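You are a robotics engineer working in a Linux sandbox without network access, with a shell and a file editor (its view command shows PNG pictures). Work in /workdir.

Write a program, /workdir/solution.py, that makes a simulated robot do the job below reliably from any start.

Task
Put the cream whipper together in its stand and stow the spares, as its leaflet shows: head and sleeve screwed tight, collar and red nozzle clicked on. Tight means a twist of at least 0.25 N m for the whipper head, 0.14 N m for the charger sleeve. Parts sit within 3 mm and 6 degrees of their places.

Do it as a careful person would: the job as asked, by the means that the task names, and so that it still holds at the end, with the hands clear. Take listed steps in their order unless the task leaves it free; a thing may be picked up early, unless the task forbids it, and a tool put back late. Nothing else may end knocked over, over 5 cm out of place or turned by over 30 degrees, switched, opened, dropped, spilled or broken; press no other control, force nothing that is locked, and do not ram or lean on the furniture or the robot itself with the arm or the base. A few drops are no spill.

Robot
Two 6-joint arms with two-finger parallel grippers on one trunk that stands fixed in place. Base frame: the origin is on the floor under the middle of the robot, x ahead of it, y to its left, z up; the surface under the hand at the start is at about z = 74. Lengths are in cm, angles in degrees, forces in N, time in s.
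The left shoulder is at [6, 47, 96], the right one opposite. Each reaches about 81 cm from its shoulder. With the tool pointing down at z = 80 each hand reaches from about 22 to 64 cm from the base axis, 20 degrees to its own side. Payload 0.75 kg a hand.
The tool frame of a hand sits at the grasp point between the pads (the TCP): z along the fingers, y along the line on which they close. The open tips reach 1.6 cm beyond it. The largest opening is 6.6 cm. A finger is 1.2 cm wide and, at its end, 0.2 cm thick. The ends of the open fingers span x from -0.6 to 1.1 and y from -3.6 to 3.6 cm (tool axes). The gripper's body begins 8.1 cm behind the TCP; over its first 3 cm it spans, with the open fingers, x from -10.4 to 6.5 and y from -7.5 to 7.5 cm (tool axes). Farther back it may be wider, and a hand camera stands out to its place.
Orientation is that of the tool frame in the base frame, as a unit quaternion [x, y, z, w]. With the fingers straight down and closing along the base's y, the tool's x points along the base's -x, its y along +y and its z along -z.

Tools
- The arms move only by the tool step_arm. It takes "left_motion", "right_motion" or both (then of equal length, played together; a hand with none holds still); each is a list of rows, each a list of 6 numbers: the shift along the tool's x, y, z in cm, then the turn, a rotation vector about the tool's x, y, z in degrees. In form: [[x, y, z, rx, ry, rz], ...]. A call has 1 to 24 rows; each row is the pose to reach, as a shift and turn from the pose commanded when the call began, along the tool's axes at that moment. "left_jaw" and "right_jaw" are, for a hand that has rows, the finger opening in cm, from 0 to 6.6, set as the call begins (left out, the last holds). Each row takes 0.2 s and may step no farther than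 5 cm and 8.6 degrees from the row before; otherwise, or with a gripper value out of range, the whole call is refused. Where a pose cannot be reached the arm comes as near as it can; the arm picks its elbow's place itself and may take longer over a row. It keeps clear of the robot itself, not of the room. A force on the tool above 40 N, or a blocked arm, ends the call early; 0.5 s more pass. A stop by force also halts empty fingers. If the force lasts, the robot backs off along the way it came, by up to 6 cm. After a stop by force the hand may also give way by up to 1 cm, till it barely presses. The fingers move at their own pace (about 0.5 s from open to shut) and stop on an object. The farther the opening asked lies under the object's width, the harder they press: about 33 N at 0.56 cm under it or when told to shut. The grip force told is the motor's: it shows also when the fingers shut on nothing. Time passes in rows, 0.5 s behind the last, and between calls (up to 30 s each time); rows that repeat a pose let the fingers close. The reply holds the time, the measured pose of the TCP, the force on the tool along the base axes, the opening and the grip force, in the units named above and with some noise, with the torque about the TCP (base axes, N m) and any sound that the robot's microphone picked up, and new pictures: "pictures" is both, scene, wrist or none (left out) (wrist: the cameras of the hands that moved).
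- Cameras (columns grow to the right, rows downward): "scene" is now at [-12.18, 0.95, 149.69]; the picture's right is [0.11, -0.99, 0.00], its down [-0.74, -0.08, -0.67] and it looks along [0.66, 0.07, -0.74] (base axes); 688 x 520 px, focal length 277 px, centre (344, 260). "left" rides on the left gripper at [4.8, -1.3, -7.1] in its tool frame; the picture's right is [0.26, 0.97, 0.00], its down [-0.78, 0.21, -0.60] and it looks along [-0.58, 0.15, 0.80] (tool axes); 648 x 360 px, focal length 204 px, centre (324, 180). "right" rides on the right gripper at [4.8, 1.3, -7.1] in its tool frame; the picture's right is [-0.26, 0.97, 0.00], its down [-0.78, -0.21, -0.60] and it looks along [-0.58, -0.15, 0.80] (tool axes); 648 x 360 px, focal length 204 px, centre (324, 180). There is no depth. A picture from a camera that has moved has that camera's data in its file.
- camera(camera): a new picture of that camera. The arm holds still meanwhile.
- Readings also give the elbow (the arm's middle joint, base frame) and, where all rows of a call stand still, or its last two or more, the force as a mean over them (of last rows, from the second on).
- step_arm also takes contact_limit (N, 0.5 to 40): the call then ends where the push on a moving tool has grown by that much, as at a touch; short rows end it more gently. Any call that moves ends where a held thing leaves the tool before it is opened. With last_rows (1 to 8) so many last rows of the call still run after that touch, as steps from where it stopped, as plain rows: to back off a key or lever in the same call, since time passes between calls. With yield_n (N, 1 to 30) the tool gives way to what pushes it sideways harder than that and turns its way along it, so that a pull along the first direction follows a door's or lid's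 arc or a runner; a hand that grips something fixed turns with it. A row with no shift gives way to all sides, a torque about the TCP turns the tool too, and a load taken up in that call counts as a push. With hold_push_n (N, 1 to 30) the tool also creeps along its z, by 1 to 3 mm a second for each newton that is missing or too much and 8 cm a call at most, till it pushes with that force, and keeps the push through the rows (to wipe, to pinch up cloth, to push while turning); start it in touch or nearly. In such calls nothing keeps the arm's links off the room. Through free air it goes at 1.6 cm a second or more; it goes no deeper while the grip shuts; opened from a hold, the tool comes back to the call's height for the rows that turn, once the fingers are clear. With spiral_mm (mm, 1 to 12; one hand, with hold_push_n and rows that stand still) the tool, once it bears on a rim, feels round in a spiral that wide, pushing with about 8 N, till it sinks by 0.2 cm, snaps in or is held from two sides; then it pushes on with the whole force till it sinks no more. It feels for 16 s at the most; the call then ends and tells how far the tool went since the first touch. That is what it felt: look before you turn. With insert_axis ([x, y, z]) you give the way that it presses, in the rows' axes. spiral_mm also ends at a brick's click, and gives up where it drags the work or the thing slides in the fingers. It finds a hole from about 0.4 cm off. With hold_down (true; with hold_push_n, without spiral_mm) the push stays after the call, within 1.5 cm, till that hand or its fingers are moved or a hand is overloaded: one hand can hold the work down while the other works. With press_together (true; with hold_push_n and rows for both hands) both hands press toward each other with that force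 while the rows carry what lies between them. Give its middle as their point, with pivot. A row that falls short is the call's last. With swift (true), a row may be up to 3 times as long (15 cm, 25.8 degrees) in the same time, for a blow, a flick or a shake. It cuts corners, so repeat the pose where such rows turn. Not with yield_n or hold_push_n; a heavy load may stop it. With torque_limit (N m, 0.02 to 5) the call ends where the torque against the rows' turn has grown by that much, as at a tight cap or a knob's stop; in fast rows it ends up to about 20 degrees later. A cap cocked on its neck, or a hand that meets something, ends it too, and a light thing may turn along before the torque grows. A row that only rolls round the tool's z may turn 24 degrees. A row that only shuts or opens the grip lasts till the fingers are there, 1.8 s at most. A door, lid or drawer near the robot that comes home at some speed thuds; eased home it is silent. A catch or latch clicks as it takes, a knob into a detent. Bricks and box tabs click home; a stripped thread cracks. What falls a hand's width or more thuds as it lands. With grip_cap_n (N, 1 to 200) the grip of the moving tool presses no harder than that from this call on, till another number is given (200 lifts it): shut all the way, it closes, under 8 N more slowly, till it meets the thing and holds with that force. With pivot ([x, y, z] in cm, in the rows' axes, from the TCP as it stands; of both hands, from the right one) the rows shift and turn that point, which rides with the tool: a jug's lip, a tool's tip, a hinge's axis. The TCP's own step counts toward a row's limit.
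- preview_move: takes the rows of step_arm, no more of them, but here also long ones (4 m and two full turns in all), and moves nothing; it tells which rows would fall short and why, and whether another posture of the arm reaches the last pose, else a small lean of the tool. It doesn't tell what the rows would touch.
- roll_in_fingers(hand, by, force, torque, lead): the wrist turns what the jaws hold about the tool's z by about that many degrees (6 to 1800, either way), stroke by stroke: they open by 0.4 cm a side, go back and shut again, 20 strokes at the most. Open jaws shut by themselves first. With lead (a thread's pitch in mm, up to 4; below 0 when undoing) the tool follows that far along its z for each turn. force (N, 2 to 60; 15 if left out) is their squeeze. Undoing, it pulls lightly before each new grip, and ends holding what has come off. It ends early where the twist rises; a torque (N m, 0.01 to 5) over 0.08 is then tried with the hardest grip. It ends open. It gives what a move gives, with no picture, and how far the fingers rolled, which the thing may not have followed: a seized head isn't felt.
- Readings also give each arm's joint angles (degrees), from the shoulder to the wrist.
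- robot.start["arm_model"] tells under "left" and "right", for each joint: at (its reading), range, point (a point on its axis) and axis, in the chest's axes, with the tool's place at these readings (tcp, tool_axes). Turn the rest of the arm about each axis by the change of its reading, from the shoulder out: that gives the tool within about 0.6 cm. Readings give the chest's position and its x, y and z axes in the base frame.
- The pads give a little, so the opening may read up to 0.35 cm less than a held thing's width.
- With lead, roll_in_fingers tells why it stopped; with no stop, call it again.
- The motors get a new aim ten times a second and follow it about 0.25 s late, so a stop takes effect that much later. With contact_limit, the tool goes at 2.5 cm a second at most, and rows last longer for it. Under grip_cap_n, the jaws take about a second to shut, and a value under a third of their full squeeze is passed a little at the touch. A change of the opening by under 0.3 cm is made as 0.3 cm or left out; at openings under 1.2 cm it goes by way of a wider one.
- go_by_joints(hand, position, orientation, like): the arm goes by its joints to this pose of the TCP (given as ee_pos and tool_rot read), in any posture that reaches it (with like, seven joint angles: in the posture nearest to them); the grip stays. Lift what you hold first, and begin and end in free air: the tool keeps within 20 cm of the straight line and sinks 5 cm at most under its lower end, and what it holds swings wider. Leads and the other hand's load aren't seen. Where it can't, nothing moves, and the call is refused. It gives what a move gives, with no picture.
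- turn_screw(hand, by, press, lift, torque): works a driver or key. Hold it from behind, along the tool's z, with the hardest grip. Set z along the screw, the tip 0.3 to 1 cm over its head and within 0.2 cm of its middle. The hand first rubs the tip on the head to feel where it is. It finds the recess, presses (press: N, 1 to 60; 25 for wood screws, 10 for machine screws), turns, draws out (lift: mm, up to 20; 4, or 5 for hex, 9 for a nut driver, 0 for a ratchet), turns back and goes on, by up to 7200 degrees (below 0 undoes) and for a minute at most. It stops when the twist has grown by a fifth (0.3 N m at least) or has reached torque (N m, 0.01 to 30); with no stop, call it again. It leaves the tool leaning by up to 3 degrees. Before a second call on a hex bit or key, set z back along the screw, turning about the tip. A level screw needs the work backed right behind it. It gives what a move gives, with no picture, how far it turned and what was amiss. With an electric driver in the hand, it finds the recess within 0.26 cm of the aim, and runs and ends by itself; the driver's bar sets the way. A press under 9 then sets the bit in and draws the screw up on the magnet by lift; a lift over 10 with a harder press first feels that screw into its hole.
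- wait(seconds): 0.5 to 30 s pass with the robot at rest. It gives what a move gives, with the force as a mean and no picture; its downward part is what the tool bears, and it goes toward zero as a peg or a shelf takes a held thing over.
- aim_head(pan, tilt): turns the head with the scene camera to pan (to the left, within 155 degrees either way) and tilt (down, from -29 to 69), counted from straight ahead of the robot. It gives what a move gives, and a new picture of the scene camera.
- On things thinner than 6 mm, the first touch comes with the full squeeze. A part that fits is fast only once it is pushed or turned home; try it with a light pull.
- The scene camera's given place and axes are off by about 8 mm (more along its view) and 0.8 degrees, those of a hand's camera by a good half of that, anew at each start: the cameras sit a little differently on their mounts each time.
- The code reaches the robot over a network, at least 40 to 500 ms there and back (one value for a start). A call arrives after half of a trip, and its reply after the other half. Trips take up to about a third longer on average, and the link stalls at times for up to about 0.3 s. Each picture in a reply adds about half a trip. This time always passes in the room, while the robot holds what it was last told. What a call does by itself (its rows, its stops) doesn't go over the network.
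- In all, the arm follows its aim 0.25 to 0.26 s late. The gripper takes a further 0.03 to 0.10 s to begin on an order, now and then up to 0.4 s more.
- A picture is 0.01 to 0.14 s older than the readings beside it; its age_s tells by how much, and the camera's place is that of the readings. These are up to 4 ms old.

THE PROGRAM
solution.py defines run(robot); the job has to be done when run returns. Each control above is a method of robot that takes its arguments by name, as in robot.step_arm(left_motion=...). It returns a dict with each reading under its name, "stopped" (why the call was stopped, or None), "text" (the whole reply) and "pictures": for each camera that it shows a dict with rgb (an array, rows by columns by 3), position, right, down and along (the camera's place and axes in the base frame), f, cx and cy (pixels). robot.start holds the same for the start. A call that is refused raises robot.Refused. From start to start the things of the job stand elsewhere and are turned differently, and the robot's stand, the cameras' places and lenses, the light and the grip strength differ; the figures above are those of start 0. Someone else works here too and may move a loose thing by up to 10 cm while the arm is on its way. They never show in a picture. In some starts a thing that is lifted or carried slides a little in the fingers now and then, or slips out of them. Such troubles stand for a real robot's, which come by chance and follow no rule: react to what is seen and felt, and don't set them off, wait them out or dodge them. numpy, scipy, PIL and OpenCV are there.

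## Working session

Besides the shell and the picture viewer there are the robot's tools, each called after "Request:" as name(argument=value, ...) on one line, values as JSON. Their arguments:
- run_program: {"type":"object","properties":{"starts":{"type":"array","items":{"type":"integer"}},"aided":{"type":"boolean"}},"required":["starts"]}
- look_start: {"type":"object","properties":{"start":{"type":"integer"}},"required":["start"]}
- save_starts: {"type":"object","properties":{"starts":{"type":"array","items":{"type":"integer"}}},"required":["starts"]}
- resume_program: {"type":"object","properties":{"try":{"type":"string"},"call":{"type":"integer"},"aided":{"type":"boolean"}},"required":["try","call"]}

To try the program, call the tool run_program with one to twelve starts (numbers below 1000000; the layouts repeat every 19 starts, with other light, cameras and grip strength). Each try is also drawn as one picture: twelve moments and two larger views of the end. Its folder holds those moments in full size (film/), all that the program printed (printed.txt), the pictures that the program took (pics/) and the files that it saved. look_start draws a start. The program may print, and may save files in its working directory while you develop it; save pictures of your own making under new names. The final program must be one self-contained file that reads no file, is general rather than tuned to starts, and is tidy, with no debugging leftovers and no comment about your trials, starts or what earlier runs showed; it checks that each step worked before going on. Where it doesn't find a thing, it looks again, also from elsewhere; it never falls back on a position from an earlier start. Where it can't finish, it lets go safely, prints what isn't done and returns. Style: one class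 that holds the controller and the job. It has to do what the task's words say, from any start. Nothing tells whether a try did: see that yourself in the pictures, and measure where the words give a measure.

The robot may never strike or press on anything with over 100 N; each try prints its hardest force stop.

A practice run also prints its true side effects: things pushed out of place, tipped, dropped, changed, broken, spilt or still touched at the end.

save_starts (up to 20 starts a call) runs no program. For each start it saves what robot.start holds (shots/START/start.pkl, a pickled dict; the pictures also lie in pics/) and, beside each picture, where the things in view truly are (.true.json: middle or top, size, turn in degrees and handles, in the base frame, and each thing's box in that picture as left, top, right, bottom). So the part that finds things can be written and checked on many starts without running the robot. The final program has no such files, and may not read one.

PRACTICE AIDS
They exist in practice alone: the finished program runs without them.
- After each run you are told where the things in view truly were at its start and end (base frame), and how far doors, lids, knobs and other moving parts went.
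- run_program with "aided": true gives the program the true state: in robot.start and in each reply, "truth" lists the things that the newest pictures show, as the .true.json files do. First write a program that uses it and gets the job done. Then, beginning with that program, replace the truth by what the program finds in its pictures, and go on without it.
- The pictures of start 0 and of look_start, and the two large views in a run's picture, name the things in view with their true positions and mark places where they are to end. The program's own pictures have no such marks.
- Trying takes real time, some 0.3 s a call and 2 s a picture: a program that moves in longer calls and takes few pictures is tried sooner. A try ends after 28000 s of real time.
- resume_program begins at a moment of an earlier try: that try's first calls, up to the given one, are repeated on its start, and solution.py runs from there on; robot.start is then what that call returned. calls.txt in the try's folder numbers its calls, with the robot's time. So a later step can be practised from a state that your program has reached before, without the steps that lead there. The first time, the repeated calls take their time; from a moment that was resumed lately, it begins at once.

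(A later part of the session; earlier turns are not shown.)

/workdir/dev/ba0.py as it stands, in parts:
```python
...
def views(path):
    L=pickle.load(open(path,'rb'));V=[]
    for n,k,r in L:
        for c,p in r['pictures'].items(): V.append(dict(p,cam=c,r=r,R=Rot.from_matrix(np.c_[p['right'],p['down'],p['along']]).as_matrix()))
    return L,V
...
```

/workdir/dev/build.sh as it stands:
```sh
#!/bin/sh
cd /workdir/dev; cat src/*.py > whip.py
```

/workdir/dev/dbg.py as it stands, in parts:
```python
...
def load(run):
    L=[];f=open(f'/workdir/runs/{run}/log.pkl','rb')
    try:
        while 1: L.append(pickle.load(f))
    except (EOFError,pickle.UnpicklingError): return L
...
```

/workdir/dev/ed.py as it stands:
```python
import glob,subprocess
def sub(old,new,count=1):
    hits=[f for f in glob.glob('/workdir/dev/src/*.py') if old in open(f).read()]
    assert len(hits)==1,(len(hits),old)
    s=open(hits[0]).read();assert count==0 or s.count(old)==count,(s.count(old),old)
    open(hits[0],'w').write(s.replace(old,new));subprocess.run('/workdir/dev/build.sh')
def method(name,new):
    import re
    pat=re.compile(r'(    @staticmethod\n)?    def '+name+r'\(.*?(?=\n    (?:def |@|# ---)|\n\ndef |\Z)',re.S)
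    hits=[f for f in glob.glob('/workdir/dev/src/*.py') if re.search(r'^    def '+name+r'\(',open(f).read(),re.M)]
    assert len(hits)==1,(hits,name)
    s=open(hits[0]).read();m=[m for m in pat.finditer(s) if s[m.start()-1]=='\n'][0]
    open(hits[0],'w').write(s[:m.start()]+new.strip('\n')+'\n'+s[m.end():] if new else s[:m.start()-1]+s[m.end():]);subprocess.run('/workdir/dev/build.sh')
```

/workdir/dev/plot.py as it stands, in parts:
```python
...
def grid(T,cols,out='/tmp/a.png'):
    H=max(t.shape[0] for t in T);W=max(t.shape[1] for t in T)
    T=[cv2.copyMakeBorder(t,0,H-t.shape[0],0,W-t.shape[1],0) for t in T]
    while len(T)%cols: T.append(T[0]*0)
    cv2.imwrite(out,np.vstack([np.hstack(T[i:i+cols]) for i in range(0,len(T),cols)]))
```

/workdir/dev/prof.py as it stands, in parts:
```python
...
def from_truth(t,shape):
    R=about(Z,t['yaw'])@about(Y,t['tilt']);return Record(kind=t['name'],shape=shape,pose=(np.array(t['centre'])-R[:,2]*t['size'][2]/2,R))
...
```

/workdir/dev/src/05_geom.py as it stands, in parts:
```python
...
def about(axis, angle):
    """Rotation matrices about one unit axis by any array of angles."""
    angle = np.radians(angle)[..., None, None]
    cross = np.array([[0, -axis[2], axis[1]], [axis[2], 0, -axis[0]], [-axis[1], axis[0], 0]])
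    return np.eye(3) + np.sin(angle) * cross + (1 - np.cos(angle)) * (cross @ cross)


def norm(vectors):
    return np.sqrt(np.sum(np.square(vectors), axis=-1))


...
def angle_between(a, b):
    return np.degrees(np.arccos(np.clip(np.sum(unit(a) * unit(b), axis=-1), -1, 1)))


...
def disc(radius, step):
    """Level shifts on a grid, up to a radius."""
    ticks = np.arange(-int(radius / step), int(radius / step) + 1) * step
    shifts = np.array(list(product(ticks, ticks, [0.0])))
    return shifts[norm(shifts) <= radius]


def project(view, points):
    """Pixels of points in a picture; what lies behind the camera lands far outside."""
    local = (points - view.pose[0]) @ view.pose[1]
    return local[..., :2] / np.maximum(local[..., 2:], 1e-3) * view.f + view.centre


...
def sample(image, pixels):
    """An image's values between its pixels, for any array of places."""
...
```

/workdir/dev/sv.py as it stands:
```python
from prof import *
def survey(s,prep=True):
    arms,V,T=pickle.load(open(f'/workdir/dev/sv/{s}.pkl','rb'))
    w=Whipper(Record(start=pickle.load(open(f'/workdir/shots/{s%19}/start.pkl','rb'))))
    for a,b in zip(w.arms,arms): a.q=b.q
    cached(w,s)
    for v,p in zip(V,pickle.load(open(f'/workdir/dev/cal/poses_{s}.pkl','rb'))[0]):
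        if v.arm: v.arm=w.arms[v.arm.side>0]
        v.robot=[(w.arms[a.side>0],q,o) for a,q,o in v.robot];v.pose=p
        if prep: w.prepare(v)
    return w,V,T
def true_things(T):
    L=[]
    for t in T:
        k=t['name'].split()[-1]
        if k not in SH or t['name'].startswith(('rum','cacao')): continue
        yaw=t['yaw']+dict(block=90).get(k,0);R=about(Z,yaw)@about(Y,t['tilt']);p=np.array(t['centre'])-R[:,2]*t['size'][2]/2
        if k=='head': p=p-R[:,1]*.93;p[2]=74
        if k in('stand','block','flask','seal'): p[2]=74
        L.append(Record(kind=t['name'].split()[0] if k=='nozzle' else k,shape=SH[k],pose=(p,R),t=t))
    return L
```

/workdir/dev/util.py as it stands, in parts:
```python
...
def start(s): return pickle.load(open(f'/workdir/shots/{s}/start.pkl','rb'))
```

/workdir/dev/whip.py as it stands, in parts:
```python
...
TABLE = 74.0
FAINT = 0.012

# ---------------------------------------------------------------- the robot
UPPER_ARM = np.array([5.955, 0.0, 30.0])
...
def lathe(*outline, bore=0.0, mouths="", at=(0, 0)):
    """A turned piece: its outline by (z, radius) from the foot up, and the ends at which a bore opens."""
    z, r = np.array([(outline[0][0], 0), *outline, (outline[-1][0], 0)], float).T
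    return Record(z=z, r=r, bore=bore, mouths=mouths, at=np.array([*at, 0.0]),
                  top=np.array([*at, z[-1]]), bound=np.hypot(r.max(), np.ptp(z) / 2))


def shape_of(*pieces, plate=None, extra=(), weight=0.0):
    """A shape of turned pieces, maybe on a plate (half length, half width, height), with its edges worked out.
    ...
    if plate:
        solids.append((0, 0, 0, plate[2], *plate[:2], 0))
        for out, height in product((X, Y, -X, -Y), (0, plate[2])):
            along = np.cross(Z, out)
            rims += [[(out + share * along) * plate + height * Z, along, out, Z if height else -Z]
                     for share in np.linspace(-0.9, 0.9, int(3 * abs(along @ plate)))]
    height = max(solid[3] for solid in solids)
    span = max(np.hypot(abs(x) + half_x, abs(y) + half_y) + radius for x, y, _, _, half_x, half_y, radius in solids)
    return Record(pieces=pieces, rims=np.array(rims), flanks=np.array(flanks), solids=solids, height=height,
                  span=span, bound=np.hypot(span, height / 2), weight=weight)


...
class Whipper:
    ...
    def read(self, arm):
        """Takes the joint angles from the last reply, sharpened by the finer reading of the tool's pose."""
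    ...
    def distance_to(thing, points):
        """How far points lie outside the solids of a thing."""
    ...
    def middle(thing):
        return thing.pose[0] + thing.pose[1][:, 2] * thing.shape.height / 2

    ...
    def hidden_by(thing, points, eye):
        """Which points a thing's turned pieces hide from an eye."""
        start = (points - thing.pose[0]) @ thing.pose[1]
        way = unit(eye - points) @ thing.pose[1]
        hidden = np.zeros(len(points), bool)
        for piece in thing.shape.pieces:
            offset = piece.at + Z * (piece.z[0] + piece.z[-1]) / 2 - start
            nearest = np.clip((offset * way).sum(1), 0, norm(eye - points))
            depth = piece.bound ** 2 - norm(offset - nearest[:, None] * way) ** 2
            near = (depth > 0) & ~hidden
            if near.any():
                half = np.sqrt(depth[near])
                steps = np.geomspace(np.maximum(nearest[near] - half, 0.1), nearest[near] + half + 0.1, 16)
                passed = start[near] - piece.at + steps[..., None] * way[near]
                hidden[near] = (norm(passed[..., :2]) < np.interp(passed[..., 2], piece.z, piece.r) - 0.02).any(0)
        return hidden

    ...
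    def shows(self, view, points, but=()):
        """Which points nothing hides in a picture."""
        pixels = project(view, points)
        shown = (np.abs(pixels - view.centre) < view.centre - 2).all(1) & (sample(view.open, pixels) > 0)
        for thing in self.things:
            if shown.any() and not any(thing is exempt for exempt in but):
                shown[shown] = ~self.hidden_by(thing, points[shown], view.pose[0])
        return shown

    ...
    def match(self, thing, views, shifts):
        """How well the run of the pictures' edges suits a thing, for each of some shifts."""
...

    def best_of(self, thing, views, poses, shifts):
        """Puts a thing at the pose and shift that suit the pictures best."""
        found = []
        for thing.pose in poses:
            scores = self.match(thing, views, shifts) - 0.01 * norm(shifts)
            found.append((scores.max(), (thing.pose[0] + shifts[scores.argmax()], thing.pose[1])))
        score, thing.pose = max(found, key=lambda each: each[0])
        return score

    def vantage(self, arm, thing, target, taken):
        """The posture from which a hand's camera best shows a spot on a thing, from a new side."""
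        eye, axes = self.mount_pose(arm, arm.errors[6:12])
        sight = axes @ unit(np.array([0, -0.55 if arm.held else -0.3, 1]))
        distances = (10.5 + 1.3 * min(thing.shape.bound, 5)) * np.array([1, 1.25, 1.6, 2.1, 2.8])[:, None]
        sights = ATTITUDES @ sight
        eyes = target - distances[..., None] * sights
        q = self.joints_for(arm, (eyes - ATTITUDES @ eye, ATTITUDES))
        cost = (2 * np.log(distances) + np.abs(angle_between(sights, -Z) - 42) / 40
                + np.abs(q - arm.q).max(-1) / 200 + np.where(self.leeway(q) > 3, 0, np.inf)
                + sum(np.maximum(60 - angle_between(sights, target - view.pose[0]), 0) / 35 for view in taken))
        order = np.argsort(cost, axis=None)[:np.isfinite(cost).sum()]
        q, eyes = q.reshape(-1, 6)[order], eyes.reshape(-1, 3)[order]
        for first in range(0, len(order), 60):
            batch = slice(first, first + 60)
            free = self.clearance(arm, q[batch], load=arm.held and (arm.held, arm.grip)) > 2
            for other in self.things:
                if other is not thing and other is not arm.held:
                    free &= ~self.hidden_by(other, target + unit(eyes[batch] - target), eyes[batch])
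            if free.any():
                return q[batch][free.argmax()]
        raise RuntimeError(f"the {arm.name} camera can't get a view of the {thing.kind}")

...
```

View /tmp/a.png

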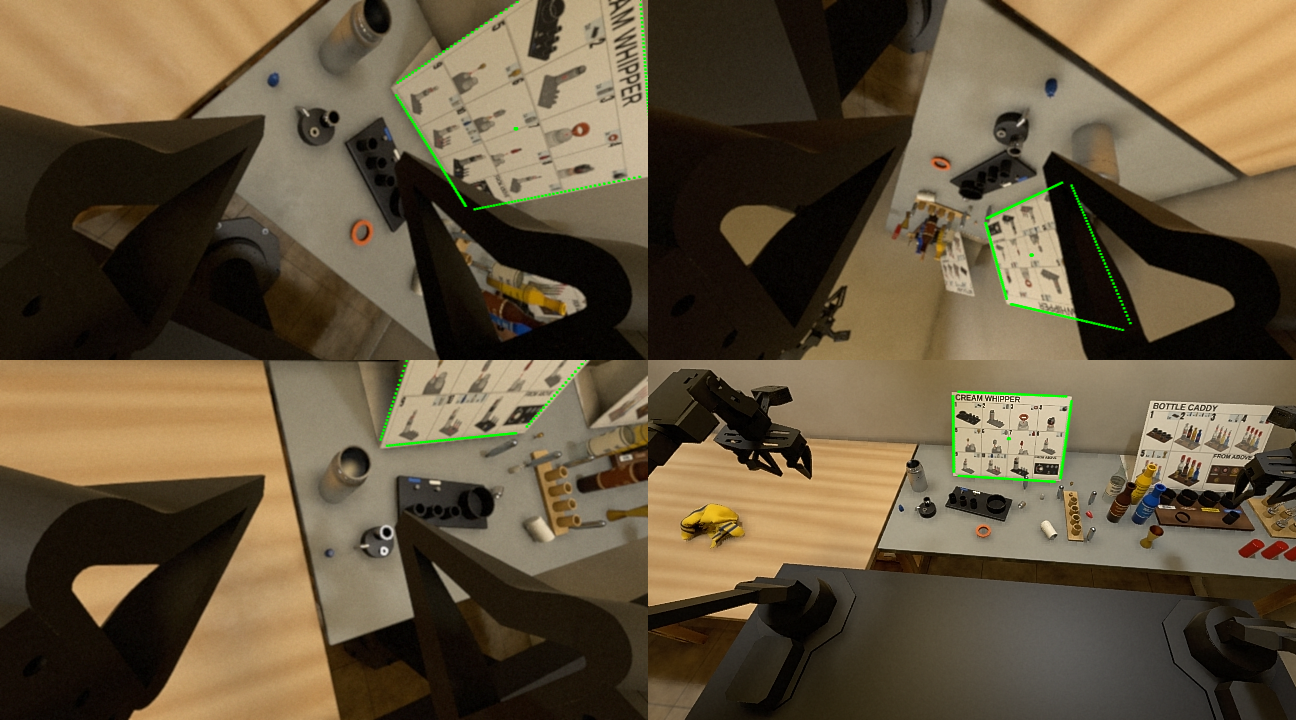

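View /tmp/b.png

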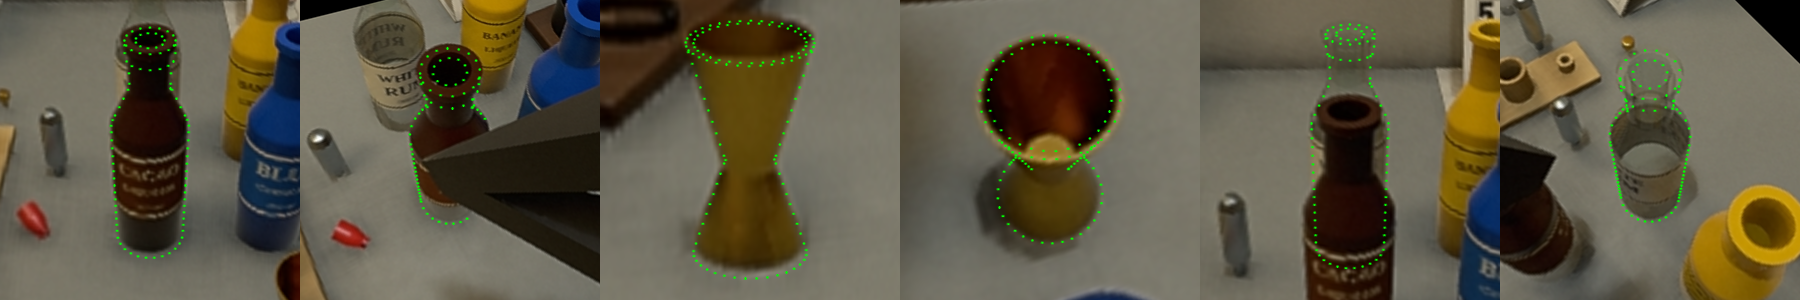

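```bash
cd /workdir
./py - <<'E'
from ed import *
sub('''    return Record(pieces=pieces, rims=np.array(rims), flanks=np.array(flanks), solids=solids, height=height,
                  span=span, bound=np.hypot(span, height / 2), weight=weight)''','''    return Record(pieces=pieces, plate=plate, rims=np.array(rims), flanks=np.reshape(flanks, (-1, 6)), solids=solids,
                  height=height, span=span, bound=np.hypot(span, height / 2), weight=weight, round=len(pieces) == 1)''')
sub('''        hidden = np.zeros(len(points), bool)
''','''        hidden = np.zeros(len(points), bool)
        if thing.shape.plate:
            ahead = (thing.shape.plate[2] - start[:, 2]) / np.maximum(way[:, 2], 1e-6)
            hidden = (ahead > 0.1) & (np.abs(start + ahead[:, None] * way) < thing.shape.plate)[:, :2].all(1)
''')
sub("Which points a thing's turned pieces hide from an eye.","Which points a thing hides from an eye.")
sub('''DECK = ''','''BOTTLE = shape_of(lathe((0, 2.4), (10, 2.4), (12.8, 1.2), (15, 1.2), (15, 1.45), (16, 1.45), bore=0.8, mouths="top"))
JIGGER = shape_of(lathe((0, 1.75), (3.4, 0.8), (7.5, 2.05), bore=1.9, mouths="top"))
LEAFLET = shape_of(plate=(15.2, 21, 0.1), extra=[(-0.3 * deep, 0, -deep - 4, 0, 15.2 - 0.9 * deep, 21, 0)
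                                                 for deep in (0, 4, 8, 12)])
DECK = ''')
open('/workdir/dev/src/09_kinds.py','w').write('''
# Each kind's shape, its tint against the table (brightness, red, blue), how many there are, and the tilts it rests at.
KINDS = {name: Record(shape=shape, tint=np.array(tint), count=count, rests=rests) for name, shape, tint, count, rests in [
    ("leaflet", LEAFLET, (0.2, 0.05, -0.05), 2, [-60]),
    ("block", BLOCK, (-0.2, 0.25, -0.5), 1, [0]),
    ("stand", STAND, (-1.25, 0.04, -0.06), 1, [0]),
    ("brown bottle", BOTTLE, (-1.45, 0.3, -0.35), 1, [0]),
    ("yellow bottle", BOTTLE, (-0.95, 0.2, -1.1), 1, [0]),
    ("blue bottle", BOTTLE, (-1.15, 0, 0.3), 1, [0]),
    ("jigger", JIGGER, (-1, 0.2, -1.1), 1, [0]),
    ("flask", FLASK, (-0.4, 0, 0), 1, [0, 90]),
    ("clear bottle", BOTTLE, (-0.4, 0, -0.05), 1, [0]),
    ("head", HEAD, (-1, 0, 0), 1, [0]),
    ("seal", SEAL, (-0.3, 0.55, -0.5), 1, [0, 180]),
    ("sleeve", SLEEVE, (0.1, 0, 0), 1, [0, 90, 180]),
    ("charger", CHARGER, (-0.5, 0, 0), 4, [0, 90]),
    ("red nozzle", NOZZLE, (-0.8, 1.05, -0.2), 1, [0, 105]),
    ("blue nozzle", NOZZLE, (-1, -0.4, 0.5), 1, [0, 105]),
    ("pin", PIN, (-0.7, 0.25, -0.8), 1, [0, 80, 180]),
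    ("collar", COLLAR, (-0.3, 0, 0), 1, [0, 90]),
    ("white nozzle", NOZZLE, (-0.2, 0, 0), 1, [0, 105])]}
# The table as a map, at a height at which every part has some body.
CELL = 0.2
GROUND = np.stack(np.meshgrid(np.arange(21, 80, CELL), np.arange(-90, 58, CELL), TABLE + 0.9), -1)[:, :, 0]
''')
sub('''    def vantage(''','''    @staticmethod
    def in_sight(view, pixels):
        return (np.abs(pixels - view.centre) < view.centre - 2).all(-1) & (sample(view.open, pixels) > 0)

    @staticmethod
    def tint_at(view, pixels):
        return np.log(sample(view.rgb, pixels) + np.float32(8)) @ TINT_AXES - view.table_tint

    def overview(self, views):
        """The table from above: the tint that most pictures show, and how near an edge is in every one of them."""
        tints, edges = [], []
        for view in views:
            pixels, sight = project(view, GROUND), view.pose[0] - GROUND
            shown = self.in_sight(view, pixels) & (sight[..., 2] > 0.45 * norm(sight))
            edge = cv2.GaussianBlur(sample(norm(view.grain), pixels), (0, 0), 2.5)
            bare = shown & (edge < 0.12) & (np.abs(GROUND[..., :2] - [42, 5]) < [18, 40]).all(-1)
            view.table_tint = np.zeros(3)
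            view.table_tint = np.median(self.tint_at(view, pixels[bare if bare.sum() > 99 else shown]), 0)
            tints.append(np.where(shown[..., None], self.tint_at(view, pixels), 9).astype(np.float32))
            edges.append(np.where(shown, edge, 9))
        count = np.sum(np.less(edges, 9), 0)[None, ..., None]
        tints = np.sort(tints, axis=0)
        tint = sum(np.take_along_axis(tints, np.maximum(count - k, 0) // 2, 0)[0] for k in (0, 1)) / 2
        return Record(views=views, tint=tint, edge=np.min(edges, 0))

    @staticmethod
    def likeness(kind, tints):
        wanted = KINDS[kind].tint
        return 1 / (1 + norm((tints - wanted) / ([0.35, 0.15, 0.15] + 0.3 * norm(wanted[1:]))) ** 4)

    def resting(self, shape, spot, tilt, yaw):
        """The pose of a shape that rests with its middle over a spot, on the table or on a plate."""
        rotation = about(Z, yaw) @ about(Y, tilt)
        floor = TABLE
        for thing in self.things:
            if thing.kind in ("block", "stand") and not shape.plate:
                if (np.abs((spot - thing.pose[0]) @ thing.pose[1]) < thing.shape.plate)[:2].all():
                    floor = thing.pose[0][2] + thing.shape.plate[2]
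        foot = spot - rotation[:, 2] * shape.height / 2
        return np.array([*foot[:2], floor - (shape.rims[:, 0] @ rotation[2]).min()]), rotation

    def hunches(self, kind, overview):
        """Spots of the overview that look like a kind of thing, each with its likeliest yaw."""
        shape = KINDS[kind].shape
        looks = self.likeness(kind, overview.tint) * np.minimum(overview.edge / 0.5 + (shape.span > 5), 1)
        for thing in self.things:
            near = norm(GROUND - thing.pose[0]) < 2 * thing.shape.bound
            looks[near] *= self.distance_to(thing, GROUND[near] + 0.7 * Z * bool(thing.shape.plate)) > 0.2
        ticks = CELL * np.arange(-int(shape.bound / CELL) - 7, int(shape.bound / CELL) + 8)
        patch = np.stack(np.meshgrid(ticks, ticks, TABLE + np.array([0.9, 1.4])), -1)
        best, best_yaw = np.zeros(looks.shape), np.zeros(looks.shape)
        for tilt in KINDS[kind].rests:
            for yaw in self.yaws(shape, tilt, 1.5):
                outside = self.distance_to(Record(shape=shape, pose=self.resting(shape, 0 * Z, tilt, yaw)), patch).min(-1)
                inside, around = outside < 0, np.abs(outside - 0.8) < 0.4
                score = cv2.filter2D(looks, -1, inside / inside.sum() - 0.5 * around / around.sum())
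                best, best_yaw = np.maximum(best, score), np.where(score > best, yaw, best_yaw)
        found, least = [], max(0.3 * best.max(), 0.03)
        while best.max() > least and len(found) < 8 + 2 * KINDS[kind].count:
            cell = np.unravel_index(best.argmax(), best.shape)
            found.append((GROUND[cell], best_yaw[cell], best.max()))
            best[norm(GROUND - GROUND[cell]) < 0.8 + 0.7 * shape.span] = 0
        return found

    @staticmethod
    def yaws(shape, tilt, step):
        """Yaws between which a shape's ends move by about a step."""
        return [0] if shape.round and tilt % 180 == 0 else np.arange(0, 360, min(57 * step / shape.bound, 30))

    def examine(self, kind, views, spot, yaw, reach):
        """The thing of a kind that best suits the pictures around a spot, whichever way it rests."""
        shape, choices = KINDS[kind].shape, []
        for tilt in KINDS[kind].rests:
            thing = Record(kind=kind, shape=shape)
            yaws = [each for each in self.yaws(shape, tilt, 0.5)
                    if not shape.plate or abs((each - yaw + 90) % 180 - 90) < 8]
            self.best_of(thing, views, [self.resting(shape, spot, tilt, each) for each in yaws], disc(reach, 0.15))
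            self.fit(thing, views, [0.3, 0.3, 0.3 if shape.plate else 0.08, 0, 0, 10], reach=2)
            thing.score = self.match(thing, views, np.zeros((1, 3)))[0]
            choices.append(thing)
        return max(choices, key=lambda thing: thing.score)

    def vantage(''')
sub("shown = (np.abs(pixels - view.centre) < view.centre - 2).all(1) & (sample(view.open, pixels) > 0)\n","shown = self.in_sight(view, pixels)\n")
sub("        pixels = project(view, points)\n        shown = self.in_sight(view, pixels)\n","        shown = self.in_sight(view, project(view, points))\n")
sub("FAINT = 0.012\n","FAINT = 0.012\nTINT_AXES = np.array([[1 / 3, 1, 0], [1 / 3, -1, -1], [1 / 3, 0, 1]])\n")
E
cat > dev/det.py <<'E'
from sv import *
import sys
NM={'brown bottle':'cacao','yellow bottle':'banana','blue bottle':'curacao','clear bottle':'rum','charger':'cream charger','block':'block','sleeve':'sleeve'}
def near_truth(T,kind,p):
    c=[t for t in T if NM.get(kind,kind) in t['name']]
    if kind=='leaflet': c=c+[dict(centre=np.array(t['centre'])+[25.4,-30,0],tilt=0) for t in T if 'cacao' in t['name']]
    if not c: return 99,None
    t=min(c,key=lambda t:norm((t['centre']-p)[:2]));return norm((t['centre']-p)[:2]),t
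if __name__=='__main__':
  for s in map(int,sys.argv[1:]):
    w,V,T=survey(s);t0=time.time();ov=w.overview(V);print(s,'ov %.1f'%(time.time()-t0))
    for kind,K in KINDS.items():
        t0=time.time();H=w.hunches(kind,ov);t1=time.time()
        C=[w.examine(kind,V,p,y,1+.3*min(K.shape.bound,7)) for p,y,_ in H];o=np.argsort([-c.score for c in C]);n=0;txt=''
        for i in o:
            c=C[i];d,t=near_truth(T,kind,w.middle(c));ok=d<(2.5 if kind=='leaflet' else 1.8)
            if any(x.kind==kind and norm(w.middle(x)-w.middle(c))<K.shape.span*1.5 for x in w.things): continue
            if n<K.count: w.things.append(c)
            n+=1
            if n<=K.count+2 or ok: txt+=' %s%.2f(#%d %.2f t%d)'%('+' if ok else '-',c.score,i,H[i][2],angle_between(c.pose[1][:,2],Z))
        print('  %-13s %d %.1f %.1f'%(kind,len(H),t1-t0,time.time()-t1),txt,flush=True)
E
(./py dev/det.py 22 > /tmp/o1 &  ./py dev/det.py 36 > /tmp/o2; wait); cat /tmp/o1 /tmp/o2
```

```text
22 ov 0.8
  leaflet       12 3.8 18.9  -0.34(#0 0.60 t59) -0.27(#7 0.42 t60) -0.24(#9 0.41 t59) -0.17(#6 0.43 t59)
  block         10 0.9 9.9  +0.62(#0 0.63 t0) -0.14(#9 0.26 t0) -0.12(#5 0.30 t0)
  stand         3 1.0 4.9  +0.62(#0 0.65 t0)
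  brown bottle  10 0.2 0.7  +0.60(#1 0.61 t0) -0.18(#2 0.58 t0) -0.13(#8 0.44 t0)
  yellow bottle 10 0.2 0.8  +0.43(#5 0.40 t0) -0.22(#0 0.56 t0) -0.14(#1 0.55 t0)
  blue bottle   5 0.2 0.5  +0.48(#1 0.16 t0) -0.13(#3 0.14 t0) -0.13(#2 0.15 t0)
  jigger        10 0.2 0.7  +0.61(#0 0.83 t0) -0.19(#7 0.43 t0) -0.13(#8 0.41 t0)
  flask         10 0.5 23.5  -0.20(#1 0.59 t89) -0.17(#3 0.59 t90) -0.15(#6 0.56 t90)
  clear bottle  10 0.2 0.9  -0.13(#3 0.64 t0) -0.10(#1 0.66 t0) -0.08(#9 0.59 t0)
  head          10 0.5 44.5  +0.57(#0 0.45 t0) -0.17(#1 0.35 t0) -0.16(#7 0.27 t0)
  seal          10 0.2 2.1  +0.75(#0 0.59 t0) -0.30(#8 0.26 t180) -0.13(#3 0.32 t180)
  sleeve        10 0.5 8.0  -0.35(#8 0.68 t89) -0.30(#6 0.72 t89) -0.28(#3 0.74 t89)
  charger       16 0.4 11.8  +0.57(#15 0.72 t0) +0.47(#11 0.74 t0) -0.30(#5 0.76 t89) -0.27(#4 0.78 t90) -0.27(#1 0.85 t90) -0.27(#14 0.72 t89)
  red nozzle    10 0.4 3.3  +0.51(#7 0.33 t104) -0.24(#1 0.62 t0) -0.23(#3 0.35 t0)
  blue nozzle   8 0.4 3.0  -0.24(#1 0.33 t105) -0.18(#3 0.29 t104) -0.18(#0 0.64 t104)
  pin           10 0.4 4.4  +0.44(#0 0.97 t0) -0.26(#1 0.96 t180) -0.19(#2 0.94 t0)
  collar        10 0.4 4.4  -0.21(#3 0.80 t89) -0.19(#4 0.79 t89) -0.17(#6 0.78 t89)
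  white nozzle  10 0.5 4.1  -0.22(#9 0.75 t104) -0.19(#2 0.79 t105) -0.15(#5 0.77 t0)
36 ov 0.8
  leaflet       12 3.8 17.4  -0.42(#10 0.38 t60) -0.28(#6 0.50 t60) -0.22(#7 0.46 t59) -0.18(#8 0.42 t60)
  block         10 0.9 8.1  +0.54(#5 0.34 t0) -0.13(#9 0.23 t0) -0.11(#1 0.37 t0)
  stand         4 1.1 5.2  +0.57(#0 0.63 t0)
  brown bottle  10 0.2 0.6  +0.55(#2 0.54 t0) -0.16(#5 0.45 t0) -0.15(#8 0.44 t0)
  yellow bottle 10 0.2 0.7  +0.47(#3 0.39 t0) -0.14(#0 0.58 t0) -0.10(#2 0.40 t0)
  blue bottle   10 0.2 0.7  +0.47(#0 0.44 t0) -0.15(#8 0.21 t0) -0.13(#9 0.19 t0)
  jigger        10 0.2 0.7  +0.63(#0 0.79 t0) -0.14(#5 0.43 t0) -0.11(#8 0.39 t0)
  flask         10 0.5 18.3  -0.21(#9 0.61 t89) -0.14(#2 0.66 t90) -0.12(#8 0.62 t89)
  clear bottle  10 0.2 0.7  -0.17(#6 0.57 t0) -0.12(#4 0.59 t0) -0.07(#1 0.65 t0)
  head          10 0.4 36.2  +0.60(#0 0.60 t0) -0.14(#2 0.39 t0) -0.14(#1 0.43 t0)
  seal          10 0.2 1.3  +0.68(#0 0.48 t0) -0.18(#2 0.33 t180) -0.16(#4 0.31 t0)
  sleeve        10 0.4 8.4  -0.24(#4 0.72 t89) -0.24(#6 0.71 t89) -0.23(#8 0.69 t0)
  charger       16 0.5 13.5  -0.32(#8 0.73 t89) -0.30(#2 0.80 t90) -0.29(#6 0.75 t90) -0.26(#14 0.70 t90) -0.26(#4 0.76 t90) -0.24(#7 0.73 t89)
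  red nozzle    10 0.4 3.5  +0.46(#0 0.85 t104) -0.19(#3 0.54 t104) -0.19(#2 0.55 t104)
  blue nozzle   9 0.4 3.1  -0.28(#4 0.32 t105) -0.17(#5 0.32 t0) -0.16(#0 0.72 t0)
  pin           10 0.4 3.9  +0.39(#0 0.95 t0) -0.23(#2 0.91 t180) -0.17(#1 0.91 t180)
  collar        10 0.4 4.0  -0.16(#3 0.80 t0) -0.16(#6 0.77 t89) -0.13(#4 0.79 t89)
  white nozzle  10 0.4 3.5  -0.32(#9 0.77 t104) -0.30(#1 0.83 t105) -0.22(#2 0.80 t0)
```

```bash
cd /workdir && cat > /tmp/c.py <<'E'
from sv import *
I=[]
for s in (22,36,24):
    w,V,T=survey(s);ov=w.overview(V)
    f=lambda a:np.ascontiguousarray(np.swapaxes(a,0,1)[::-1,::-1])
    bare=(ov.edge<.15)&(norm(ov.tint/[.6,.12,.12])<1)
    I+=[cv2.applyColorMap(f(np.clip(ov.edge*300,0,255).astype(np.uint8)),cv2.COLORMAP_INFERNO),cv2.applyColorMap(f((bare*255).astype(np.uint8)),cv2.COLORMAP_BONE)]
grid(I,2)
E
./py /tmp/c.py
```

```text
(no output)
```

View /tmp/a.png

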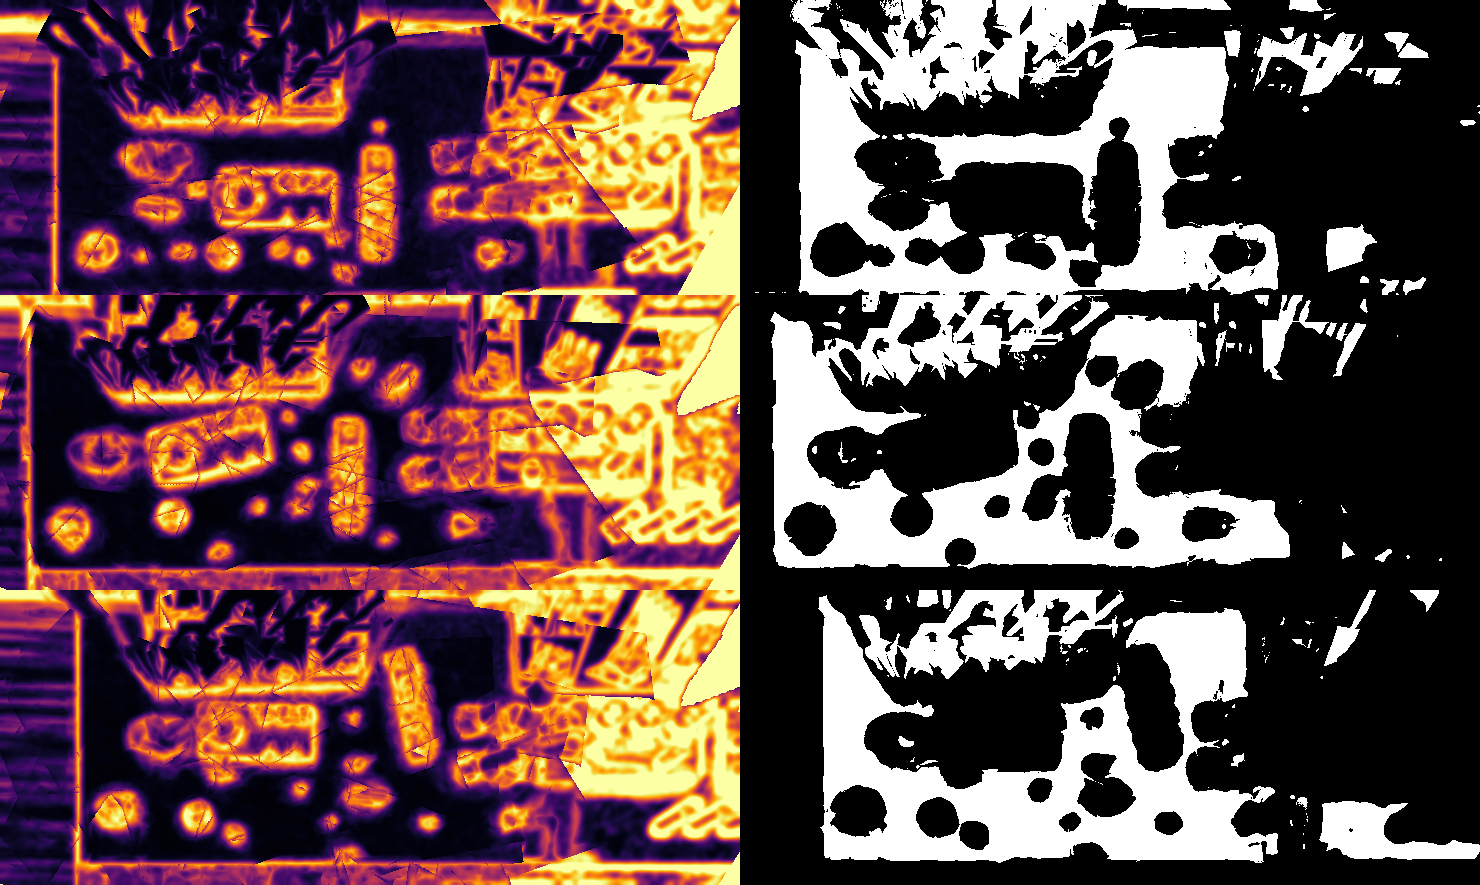

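```bash
cd /workdir && ./py - <<'E'
from ed import *
import pickle
print([t for t in pickle.load(open('dev/sv/19.pkl','rb'))[2] if 'leaf' in t['name']])
method('hunches','''
    def hunches(self, kind, overview):
        """Spots of the overview that look like a kind of thing, the likeliest first, each with a yaw."""
        shape, looks = KINDS[kind].shape, self.likeness(kind, overview.tint)
        for thing in self.things:
            near = norm(GROUND - thing.pose[0]) < 2 * thing.shape.bound
            looks[near] *= self.distance_to(thing, GROUND[near] + 0.7 * Z * bool(thing.shape.plate)) > 0.2
        ticks = CELL * np.arange(-int(shape.bound / CELL) - 9, int(shape.bound / CELL) + 10)
        patch = np.stack(np.meshgrid(ticks, ticks, TABLE + np.array([0.9, 1.4])), -1)
        best, best_yaw = np.zeros(looks.shape), np.zeros(looks.shape)
        for tilt in KINDS[kind].rests:
            for yaw in self.yaws(shape, tilt, 1.5):
                outside = self.distance_to(Record(shape=shape, pose=self.resting(shape, 0 * Z, tilt, yaw)), patch).min(-1)
                inside, around = ((mask / mask.sum()) for mask in (outside < 0, np.abs(outside - 1.3) < 0.4))
                score = cv2.filter2D(looks, -1, inside) * cv2.filter2D(overview.edge, -1, inside - 0.8 * around)
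                best, best_yaw = np.maximum(best, score), np.where(score > best, yaw, best_yaw)
        found = []
        while best.max() > 0.01 and len(found) < 8 + 2 * KINDS[kind].count:
            cell = np.unravel_index(best.argmax(), best.shape)
            found.append((GROUND[cell], best_yaw[cell], best.max()))
            best[norm(GROUND - GROUND[cell]) < 0.8 + 0.7 * shape.span] = 0
        return found
''')
sub("edge=np.min(edges, 0))","edge=np.minimum(np.min(edges, 0), 0.8))")
sub('''    ("leaflet", LEAFLET, (0.2, 0.05, -0.05), 2, [-60]),\n''','')
sub('''    def vantage(''','''    def find_leaflets(self, views):
        """The leaflets lean back in a row behind the things, where the head's camera shows them whole."""
        for y in (10, -58):
            leaflet = Record(kind="leaflet", shape=LEAFLET)
            poses = [self.resting(LEAFLET, np.array([67, y, 0]), -60, yaw) for yaw in np.arange(-9, 10, 1.5)]
            self.best_of(leaflet, views[-1:], poses, disc(24, 0.3) * [0.6, 1, 1], 0)
            if self.fit(leaflet, views, [1, 1, 0.2, 0, 1, 2]) > 0.2:
                self.things.append(leaflet)

    def vantage(''')
sub("def best_of(self, thing, views, poses, shifts):","def best_of(self, thing, views, poses, shifts, toll=0.01):")
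sub("- 0.01 * norm(shifts)","- toll * norm(shifts)")
s=open('dev/det.py').read().replace("    for kind,K in KINDS","    w.find_leaflets(V);print('  leaflets',[(t.pose[0]-near_truth(T,'leaflet',t.pose[0])[1]['centre'])[:2] for t in w.things[1:]],'%.1f'%(time.time()-t0))\n    for kind,K in KINDS");open('dev/det.py','w').write(s)
E
(./py dev/det.py 22 > /tmp/o1 &  ./py dev/det.py 36 > /tmp/o2; wait); cat /tmp/o1 /tmp/o2
```

```text
[{'name': 'whipper leaflet', 'centre': [63.9, 12.7, 87.3], 'size': [42.0, 19.3, 26.5], 'yaw': -91.0, 'tilt': 0, 'foot_top_z': [74.0, 100.5]}, {'name': 'caddy leaflet', 'centre': [64.4, -56.0, 87.3], 'size': [42.0, 19.3, 26.5], 'yaw': -90.0, 'tilt': 0, 'foot_top_z': [74.0, 100.5]}]
22 ov 0.9
  leaflets [array([-1.62, -0.53]), array([-1.89, -0.54])] 3.4
  block         10 1.5 10.2  +0.61(#0 0.28 t0) -0.16(#6 0.08 t0) -0.15(#8 0.06 t0)
  stand         10 1.7 16.6  +0.61(#0 0.13 t0) -0.14(#7 0.03 t0) -0.09(#9 0.02 t0)
  brown bottle  10 0.2 0.8  +0.58(#0 0.21 t0) -0.16(#3 0.13 t0) -0.10(#4 0.13 t0)
  yellow bottle 10 0.2 0.8  +0.42(#2 0.11 t0) -0.22(#0 0.27 t0) -0.12(#7 0.08 t0)
  blue bottle   10 0.2 1.0  +0.50(#5 0.04 t0) -0.17(#6 0.04 t0) -0.17(#1 0.06 t0)
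  jigger        10 0.2 0.8  +0.61(#7 0.09 t0) -0.15(#9 0.08 t0) -0.14(#4 0.11 t0)
  flask         10 0.7 32.0  -0.21(#7 0.26 t89) -0.19(#5 0.27 t89) -0.18(#2 0.32 t90)
  clear bottle  10 0.2 1.0  -0.14(#2 0.32 t0) -0.13(#9 0.28 t0) -0.10(#5 0.32 t0)
  head          10 0.6 47.1  +0.59(#0 0.22 t0) -0.14(#5 0.11 t0) -0.12(#4 0.11 t0)
  seal          10 0.3 2.4  +0.75(#0 0.28 t0) -0.31(#2 0.10 t180) -0.17(#8 0.08 t0)
  sleeve        10 0.7 12.0  +0.53(#7 0.27 t89) -0.35(#6 0.27 t89) -0.32(#4 0.28 t89)
  charger       16 0.7 15.1  +0.52(#5 0.41 t0) -0.32(#8 0.39 t89) -0.31(#10 0.39 t90) -0.31(#9 0.39 t89) -0.30(#3 0.41 t90) -0.30(#4 0.41 t90)
  red nozzle    10 0.5 4.2  +0.51(#3 0.14 t104) -0.23(#9 0.11 t105) -0.23(#1 0.18 t0)
  blue nozzle   10 0.5 6.4  +0.31(#4 0.06 t0) -0.27(#7 0.05 t104) -0.22(#2 0.07 t105)
  pin           10 0.6 4.6  +0.41(#0 0.51 t0) -0.26(#2 0.31 t180) -0.20(#9 0.25 t0)
  collar        10 0.6 5.8  -0.30(#4 0.36 t0) -0.29(#8 0.34 t0) -0.22(#1 0.44 t89)
  white nozzle  10 0.6 5.0  +0.36(#1 0.47 t0) -0.34(#8 0.33 t0) -0.19(#7 0.34 t104)
36 ov 0.9
  leaflets [array([-2.11,  0.23]), array([-1.89,  0.14])] 3.1
  block         10 1.6 9.1  +0.61(#0 0.27 t0) -0.13(#8 0.08 t0) -0.13(#9 0.07 t0)
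  stand         10 1.7 15.7  +0.57(#0 0.16 t0) -0.15(#5 0.04 t0) -0.13(#8 0.03 t0)
  brown bottle  10 0.2 0.7  +0.61(#1 0.15 t0) -0.14(#3 0.13 t0) -0.10(#0 0.15 t0)
  yellow bottle 10 0.2 0.8  +0.49(#1 0.13 t0) -0.17(#0 0.26 t0) -0.13(#5 0.10 t0)
  blue bottle   10 0.2 1.0  +0.51(#0 0.13 t0) -0.19(#3 0.06 t0) -0.19(#1 0.09 t0)
  jigger        10 0.2 0.8  +0.66(#3 0.12 t0) -0.13(#1 0.14 t0) -0.08(#5 0.12 t0)
  flask         10 0.7 30.8  -0.17(#8 0.24 t90) -0.16(#5 0.26 t90) -0.15(#2 0.35 t90)
  clear bottle  10 0.2 1.0  -0.15(#2 0.33 t0) -0.09(#9 0.23 t0) -0.08(#5 0.28 t0)
  head          10 0.6 46.6  +0.59(#0 0.24 t0) -0.16(#6 0.10 t0) -0.13(#1 0.17 t0)
  seal          10 0.3 2.4  +0.73(#0 0.31 t0) -0.31(#5 0.10 t180) -0.22(#6 0.09 t0)
  sleeve        10 0.7 18.3  -0.46(#1 0.30 t89) -0.30(#7 0.25 t90) -0.19(#3 0.26 t0)
  charger       16 0.7 17.3  +0.57(#10 0.31 t0) +0.56(#5 0.35 t0) +0.53(#8 0.32 t0) -0.32(#14 0.29 t90) -0.31(#0 0.48 t90) -0.30(#4 0.36 t89)
  red nozzle    10 0.6 5.4  +0.52(#6 0.15 t105) -0.18(#3 0.18 t104) -0.17(#2 0.22 t0)
  blue nozzle   10 0.6 7.0  +0.59(#8 0.06 t0) -0.26(#5 0.07 t104) -0.24(#1 0.13 t104)
  pin           10 0.6 5.2  +0.42(#2 0.39 t0) -0.22(#1 0.43 t80) -0.13(#0 0.45 t79)
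  collar        10 0.6 7.5  -0.28(#1 0.41 t90) -0.18(#5 0.34 t90) -0.15(#3 0.36 t89)
  white nozzle  10 0.6 7.6  -0.30(#3 0.36 t104) -0.23(#5 0.35 t104) -0.22(#8 0.34 t104)
```

```bash
cd /workdir && ./py - <<'E'
from ed import *
sub("np.arange(21, 80, CELL), np.arange(-90, 58, CELL)","np.arange(20, 78, CELL), np.arange(-55, 56, CELL)")
sub("edge=np.minimum(np.min(edges, 0), 0.8))","edge=np.minimum(np.min(edges, 0), 0.8),\n                      trust=np.minimum(count[0, ..., 0] / 4, 1) ** 2)")
sub("self.likeness(kind, overview.tint)\n","self.likeness(kind, overview.tint) * overview.trust\n")
E
cat > /tmp/c.py <<'E'
from det import *
for s in map(int,sys.argv[1:]):
    w,V,T=survey(s);ov=w.overview(V);w.find_leaflets(V);txt=str(s)+' L'+str(len(w.things)-1);I=[]
    L=true_things(T)
    for kind,K in KINDS.items():
        H=w.hunches(kind,ov);c=[t for t in T if NM.get(kind,kind) in t['name']];txt+=' '+kind[:4]+kind[-1]
        for t in c:
            th=[x for x in L if x.t is t] or [from_truth(t,K.shape)];th=th[0];th.kind=kind
            d=[norm((w.middle(th)-h[0])[:2]) for h in H];i=np.argmin(d);txt+=':%d'%i+('' if d[i]<1.2 else '(%.1f)'%d[i]);w.things.append(th)
    print(txt)
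E
(./py /tmp/c.py $(seq 19 28) > /tmp/o1 &  ./py /tmp/c.py $(seq 29 37) > /tmp/o2; wait); cat /tmp/o1 /tmp/o2
```

```text
19 L2 block:0 stand:0(2.3) browe:0 yelle:1 bluee:1(1.2) jiggr:0 flask:5(13.8) cleae:1(26.0) headd:0(1.6) seall:0 sleee:0 charr:3:9:2(1.5):3(10.9) red e:0 bluee:0 pinn:0 collr:2 white:1
20 L2 block:0 stand:0 browe:1 yelle:2 bluee:0 jiggr:0 flask:8(1.7) cleae:7 headd:0 seall:0 sleee:1 charr:3:0:2:7 red e:0 bluee:1 pinn:7 collr:0 white:1
21 L2 block:0 stand:0 browe:0 yelle:2(1.5) bluee:0 jiggr:0 flask:7(11.4) cleae:3(27.3) headd:0 seall:0 sleee:4(1.4) charr:10:6:15:6(19.2) red e:0 bluee:0 pinn:5 collr:1 white:0
22 L2 block:0 stand:0 browe:0 yelle:2 bluee:0(1.2) jiggr:0 flask:8(2.6) cleae:9(26.3) headd:0 seall:0 sleee:4(1.8) charr:6:12:7:1 red e:0 bluee:0 pinn:0 collr:8 white:1
23 L2 block:0 stand:0(1.7) browe:1 yelle:1 bluee:0 jiggr:0 flask:2(2.6) cleae:4(2.4) headd:0 seall:0 sleee:6 charr:11:7:5:1 red e:0 bluee:0 pinn:4(4.9) collr:7 white:0
24 L2 block:0 stand:0 browe:0 yelle:2 bluee:0 jiggr:0 flask:7(2.3) cleae:7(2.4) headd:0 seall:0 sleee:2 charr:1:0:6:14(6.8) red e:0 bluee:0 pinn:2 collr:2 white:0
25 L2 block:0 stand:0 browe:0 yelle:1(1.3) bluee:0 jiggr:0 flask:5(2.3) cleae:7(1.3) headd:0(1.7) seall:0 sleee:2 charr:2:0:3:0(9.9) red e:0 bluee:0 pinn:0 collr:0 white:0
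26 L2 block:0 stand:0 browe:0 yelle:2 bluee:0 jiggr:0 flask:3(2.2) cleae:4 headd:0(1.7) seall:0 sleee:1 charr:9:3:4:2 red e:0 bluee:0 pinn:0 collr:1 white:0
27 L2 block:0 stand:0 browe:1 yelle:9(1.4) bluee:0 jiggr:0 flask:2(10.2) cleae:6(4.1) headd:0(1.5) seall:0 sleee:1 charr:4(1.3):6:2:1 red e:0 bluee:0 pinn:1 collr:8 white:0
28 L2 block:0 stand:0 browe:0 yelle:2 bluee:0 jiggr:0 flask:8(4.2) cleae:2(17.3) headd:0 seall:0 sleee:5(2.7) charr:8:6:15:7(1.2) red e:0 bluee:0 pinn:0 collr:4 white:0
29 L2 block:0 stand:0 browe:9(1.5) yelle:1(1.5) bluee:1(1.4) jiggr:0 flask:2(40.0) cleae:1(7.2) headd:1(1.4) seall:0 sleee:2 charr:3:2(1.3):11:12 red e:2 bluee:0 pinn:3(29.8) collr:2(5.8) white:9(21.3)
30 L2 block:0 stand:0(1.8) browe:1 yelle:1(2.5) bluee:0 jiggr:0 flask:5(7.5) cleae:6(7.2) headd:0 seall:0 sleee:9 charr:4:0:1:12(5.5) red e:0 bluee:0 pinn:1 collr:0 white:0
31 L2 block:0 stand:0(2.0) browe:3 yelle:5(1.6) bluee:0 jiggr:0 flask:7(2.7) cleae:9(1.2) headd:0(1.2) seall:0 sleee:9(1.5) charr:0:1:4:8 red e:0 bluee:0 pinn:2 collr:1 white:2
32 L2 block:0 stand:0 browe:2 yelle:1(1.2) bluee:0(1.5) jiggr:0 flask:7 cleae:4(2.3) headd:0(1.3) seall:0 sleee:1(1.5) charr:9:1:13:0 red e:0 bluee:0 pinn:0 collr:3 white:0
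33 L2 block:0 stand:0 browe:1 yelle:2 bluee:0(1.6) jiggr:0 flask:3(2.3) cleae:4(2.2) headd:0 seall:0 sleee:1(2.8) charr:0:13:1:2 red e:0 bluee:0 pinn:3(10.4) collr:0 white:1
34 L2 block:0 stand:0(1.5) browe:0 yelle:2(1.3) bluee:0 jiggr:0 flask:3(1.8) cleae:8 headd:0(1.5) seall:0 sleee:6 charr:14:1:0:11 red e:0 bluee:0 pinn:6(2.2) collr:1 white:0
35 L2 block:0 stand:0(1.6) browe:0 yelle:2 bluee:0 jiggr:0 flask:2(8.8) cleae:6(2.4) headd:0 seall:0 sleee:6 charr:0:13:2:4 red e:0 bluee:0 pinn:7 collr:0 white:1
36 L2 block:0 stand:0(2.1) browe:0 yelle:1(2.6) bluee:0 jiggr:0 flask:8(29.6) cleae:7(1.8) headd:0 seall:0 sleee:6 charr:4:2:1:3 red e:0 bluee:0 pinn:2 collr:6(14.1) white:0
37 L0 block:0 stand:0 browe:0 yelle:2(1.2) bluee:0(1.4) jiggr:0 flask:0(31.0) cleae:8(2.3) headd:0 seall:0 sleee:7(46.3) charr:3:12(4.8):8(1.4):2 red e:1 bluee:2 pinn:0 collr:1 white:0
```

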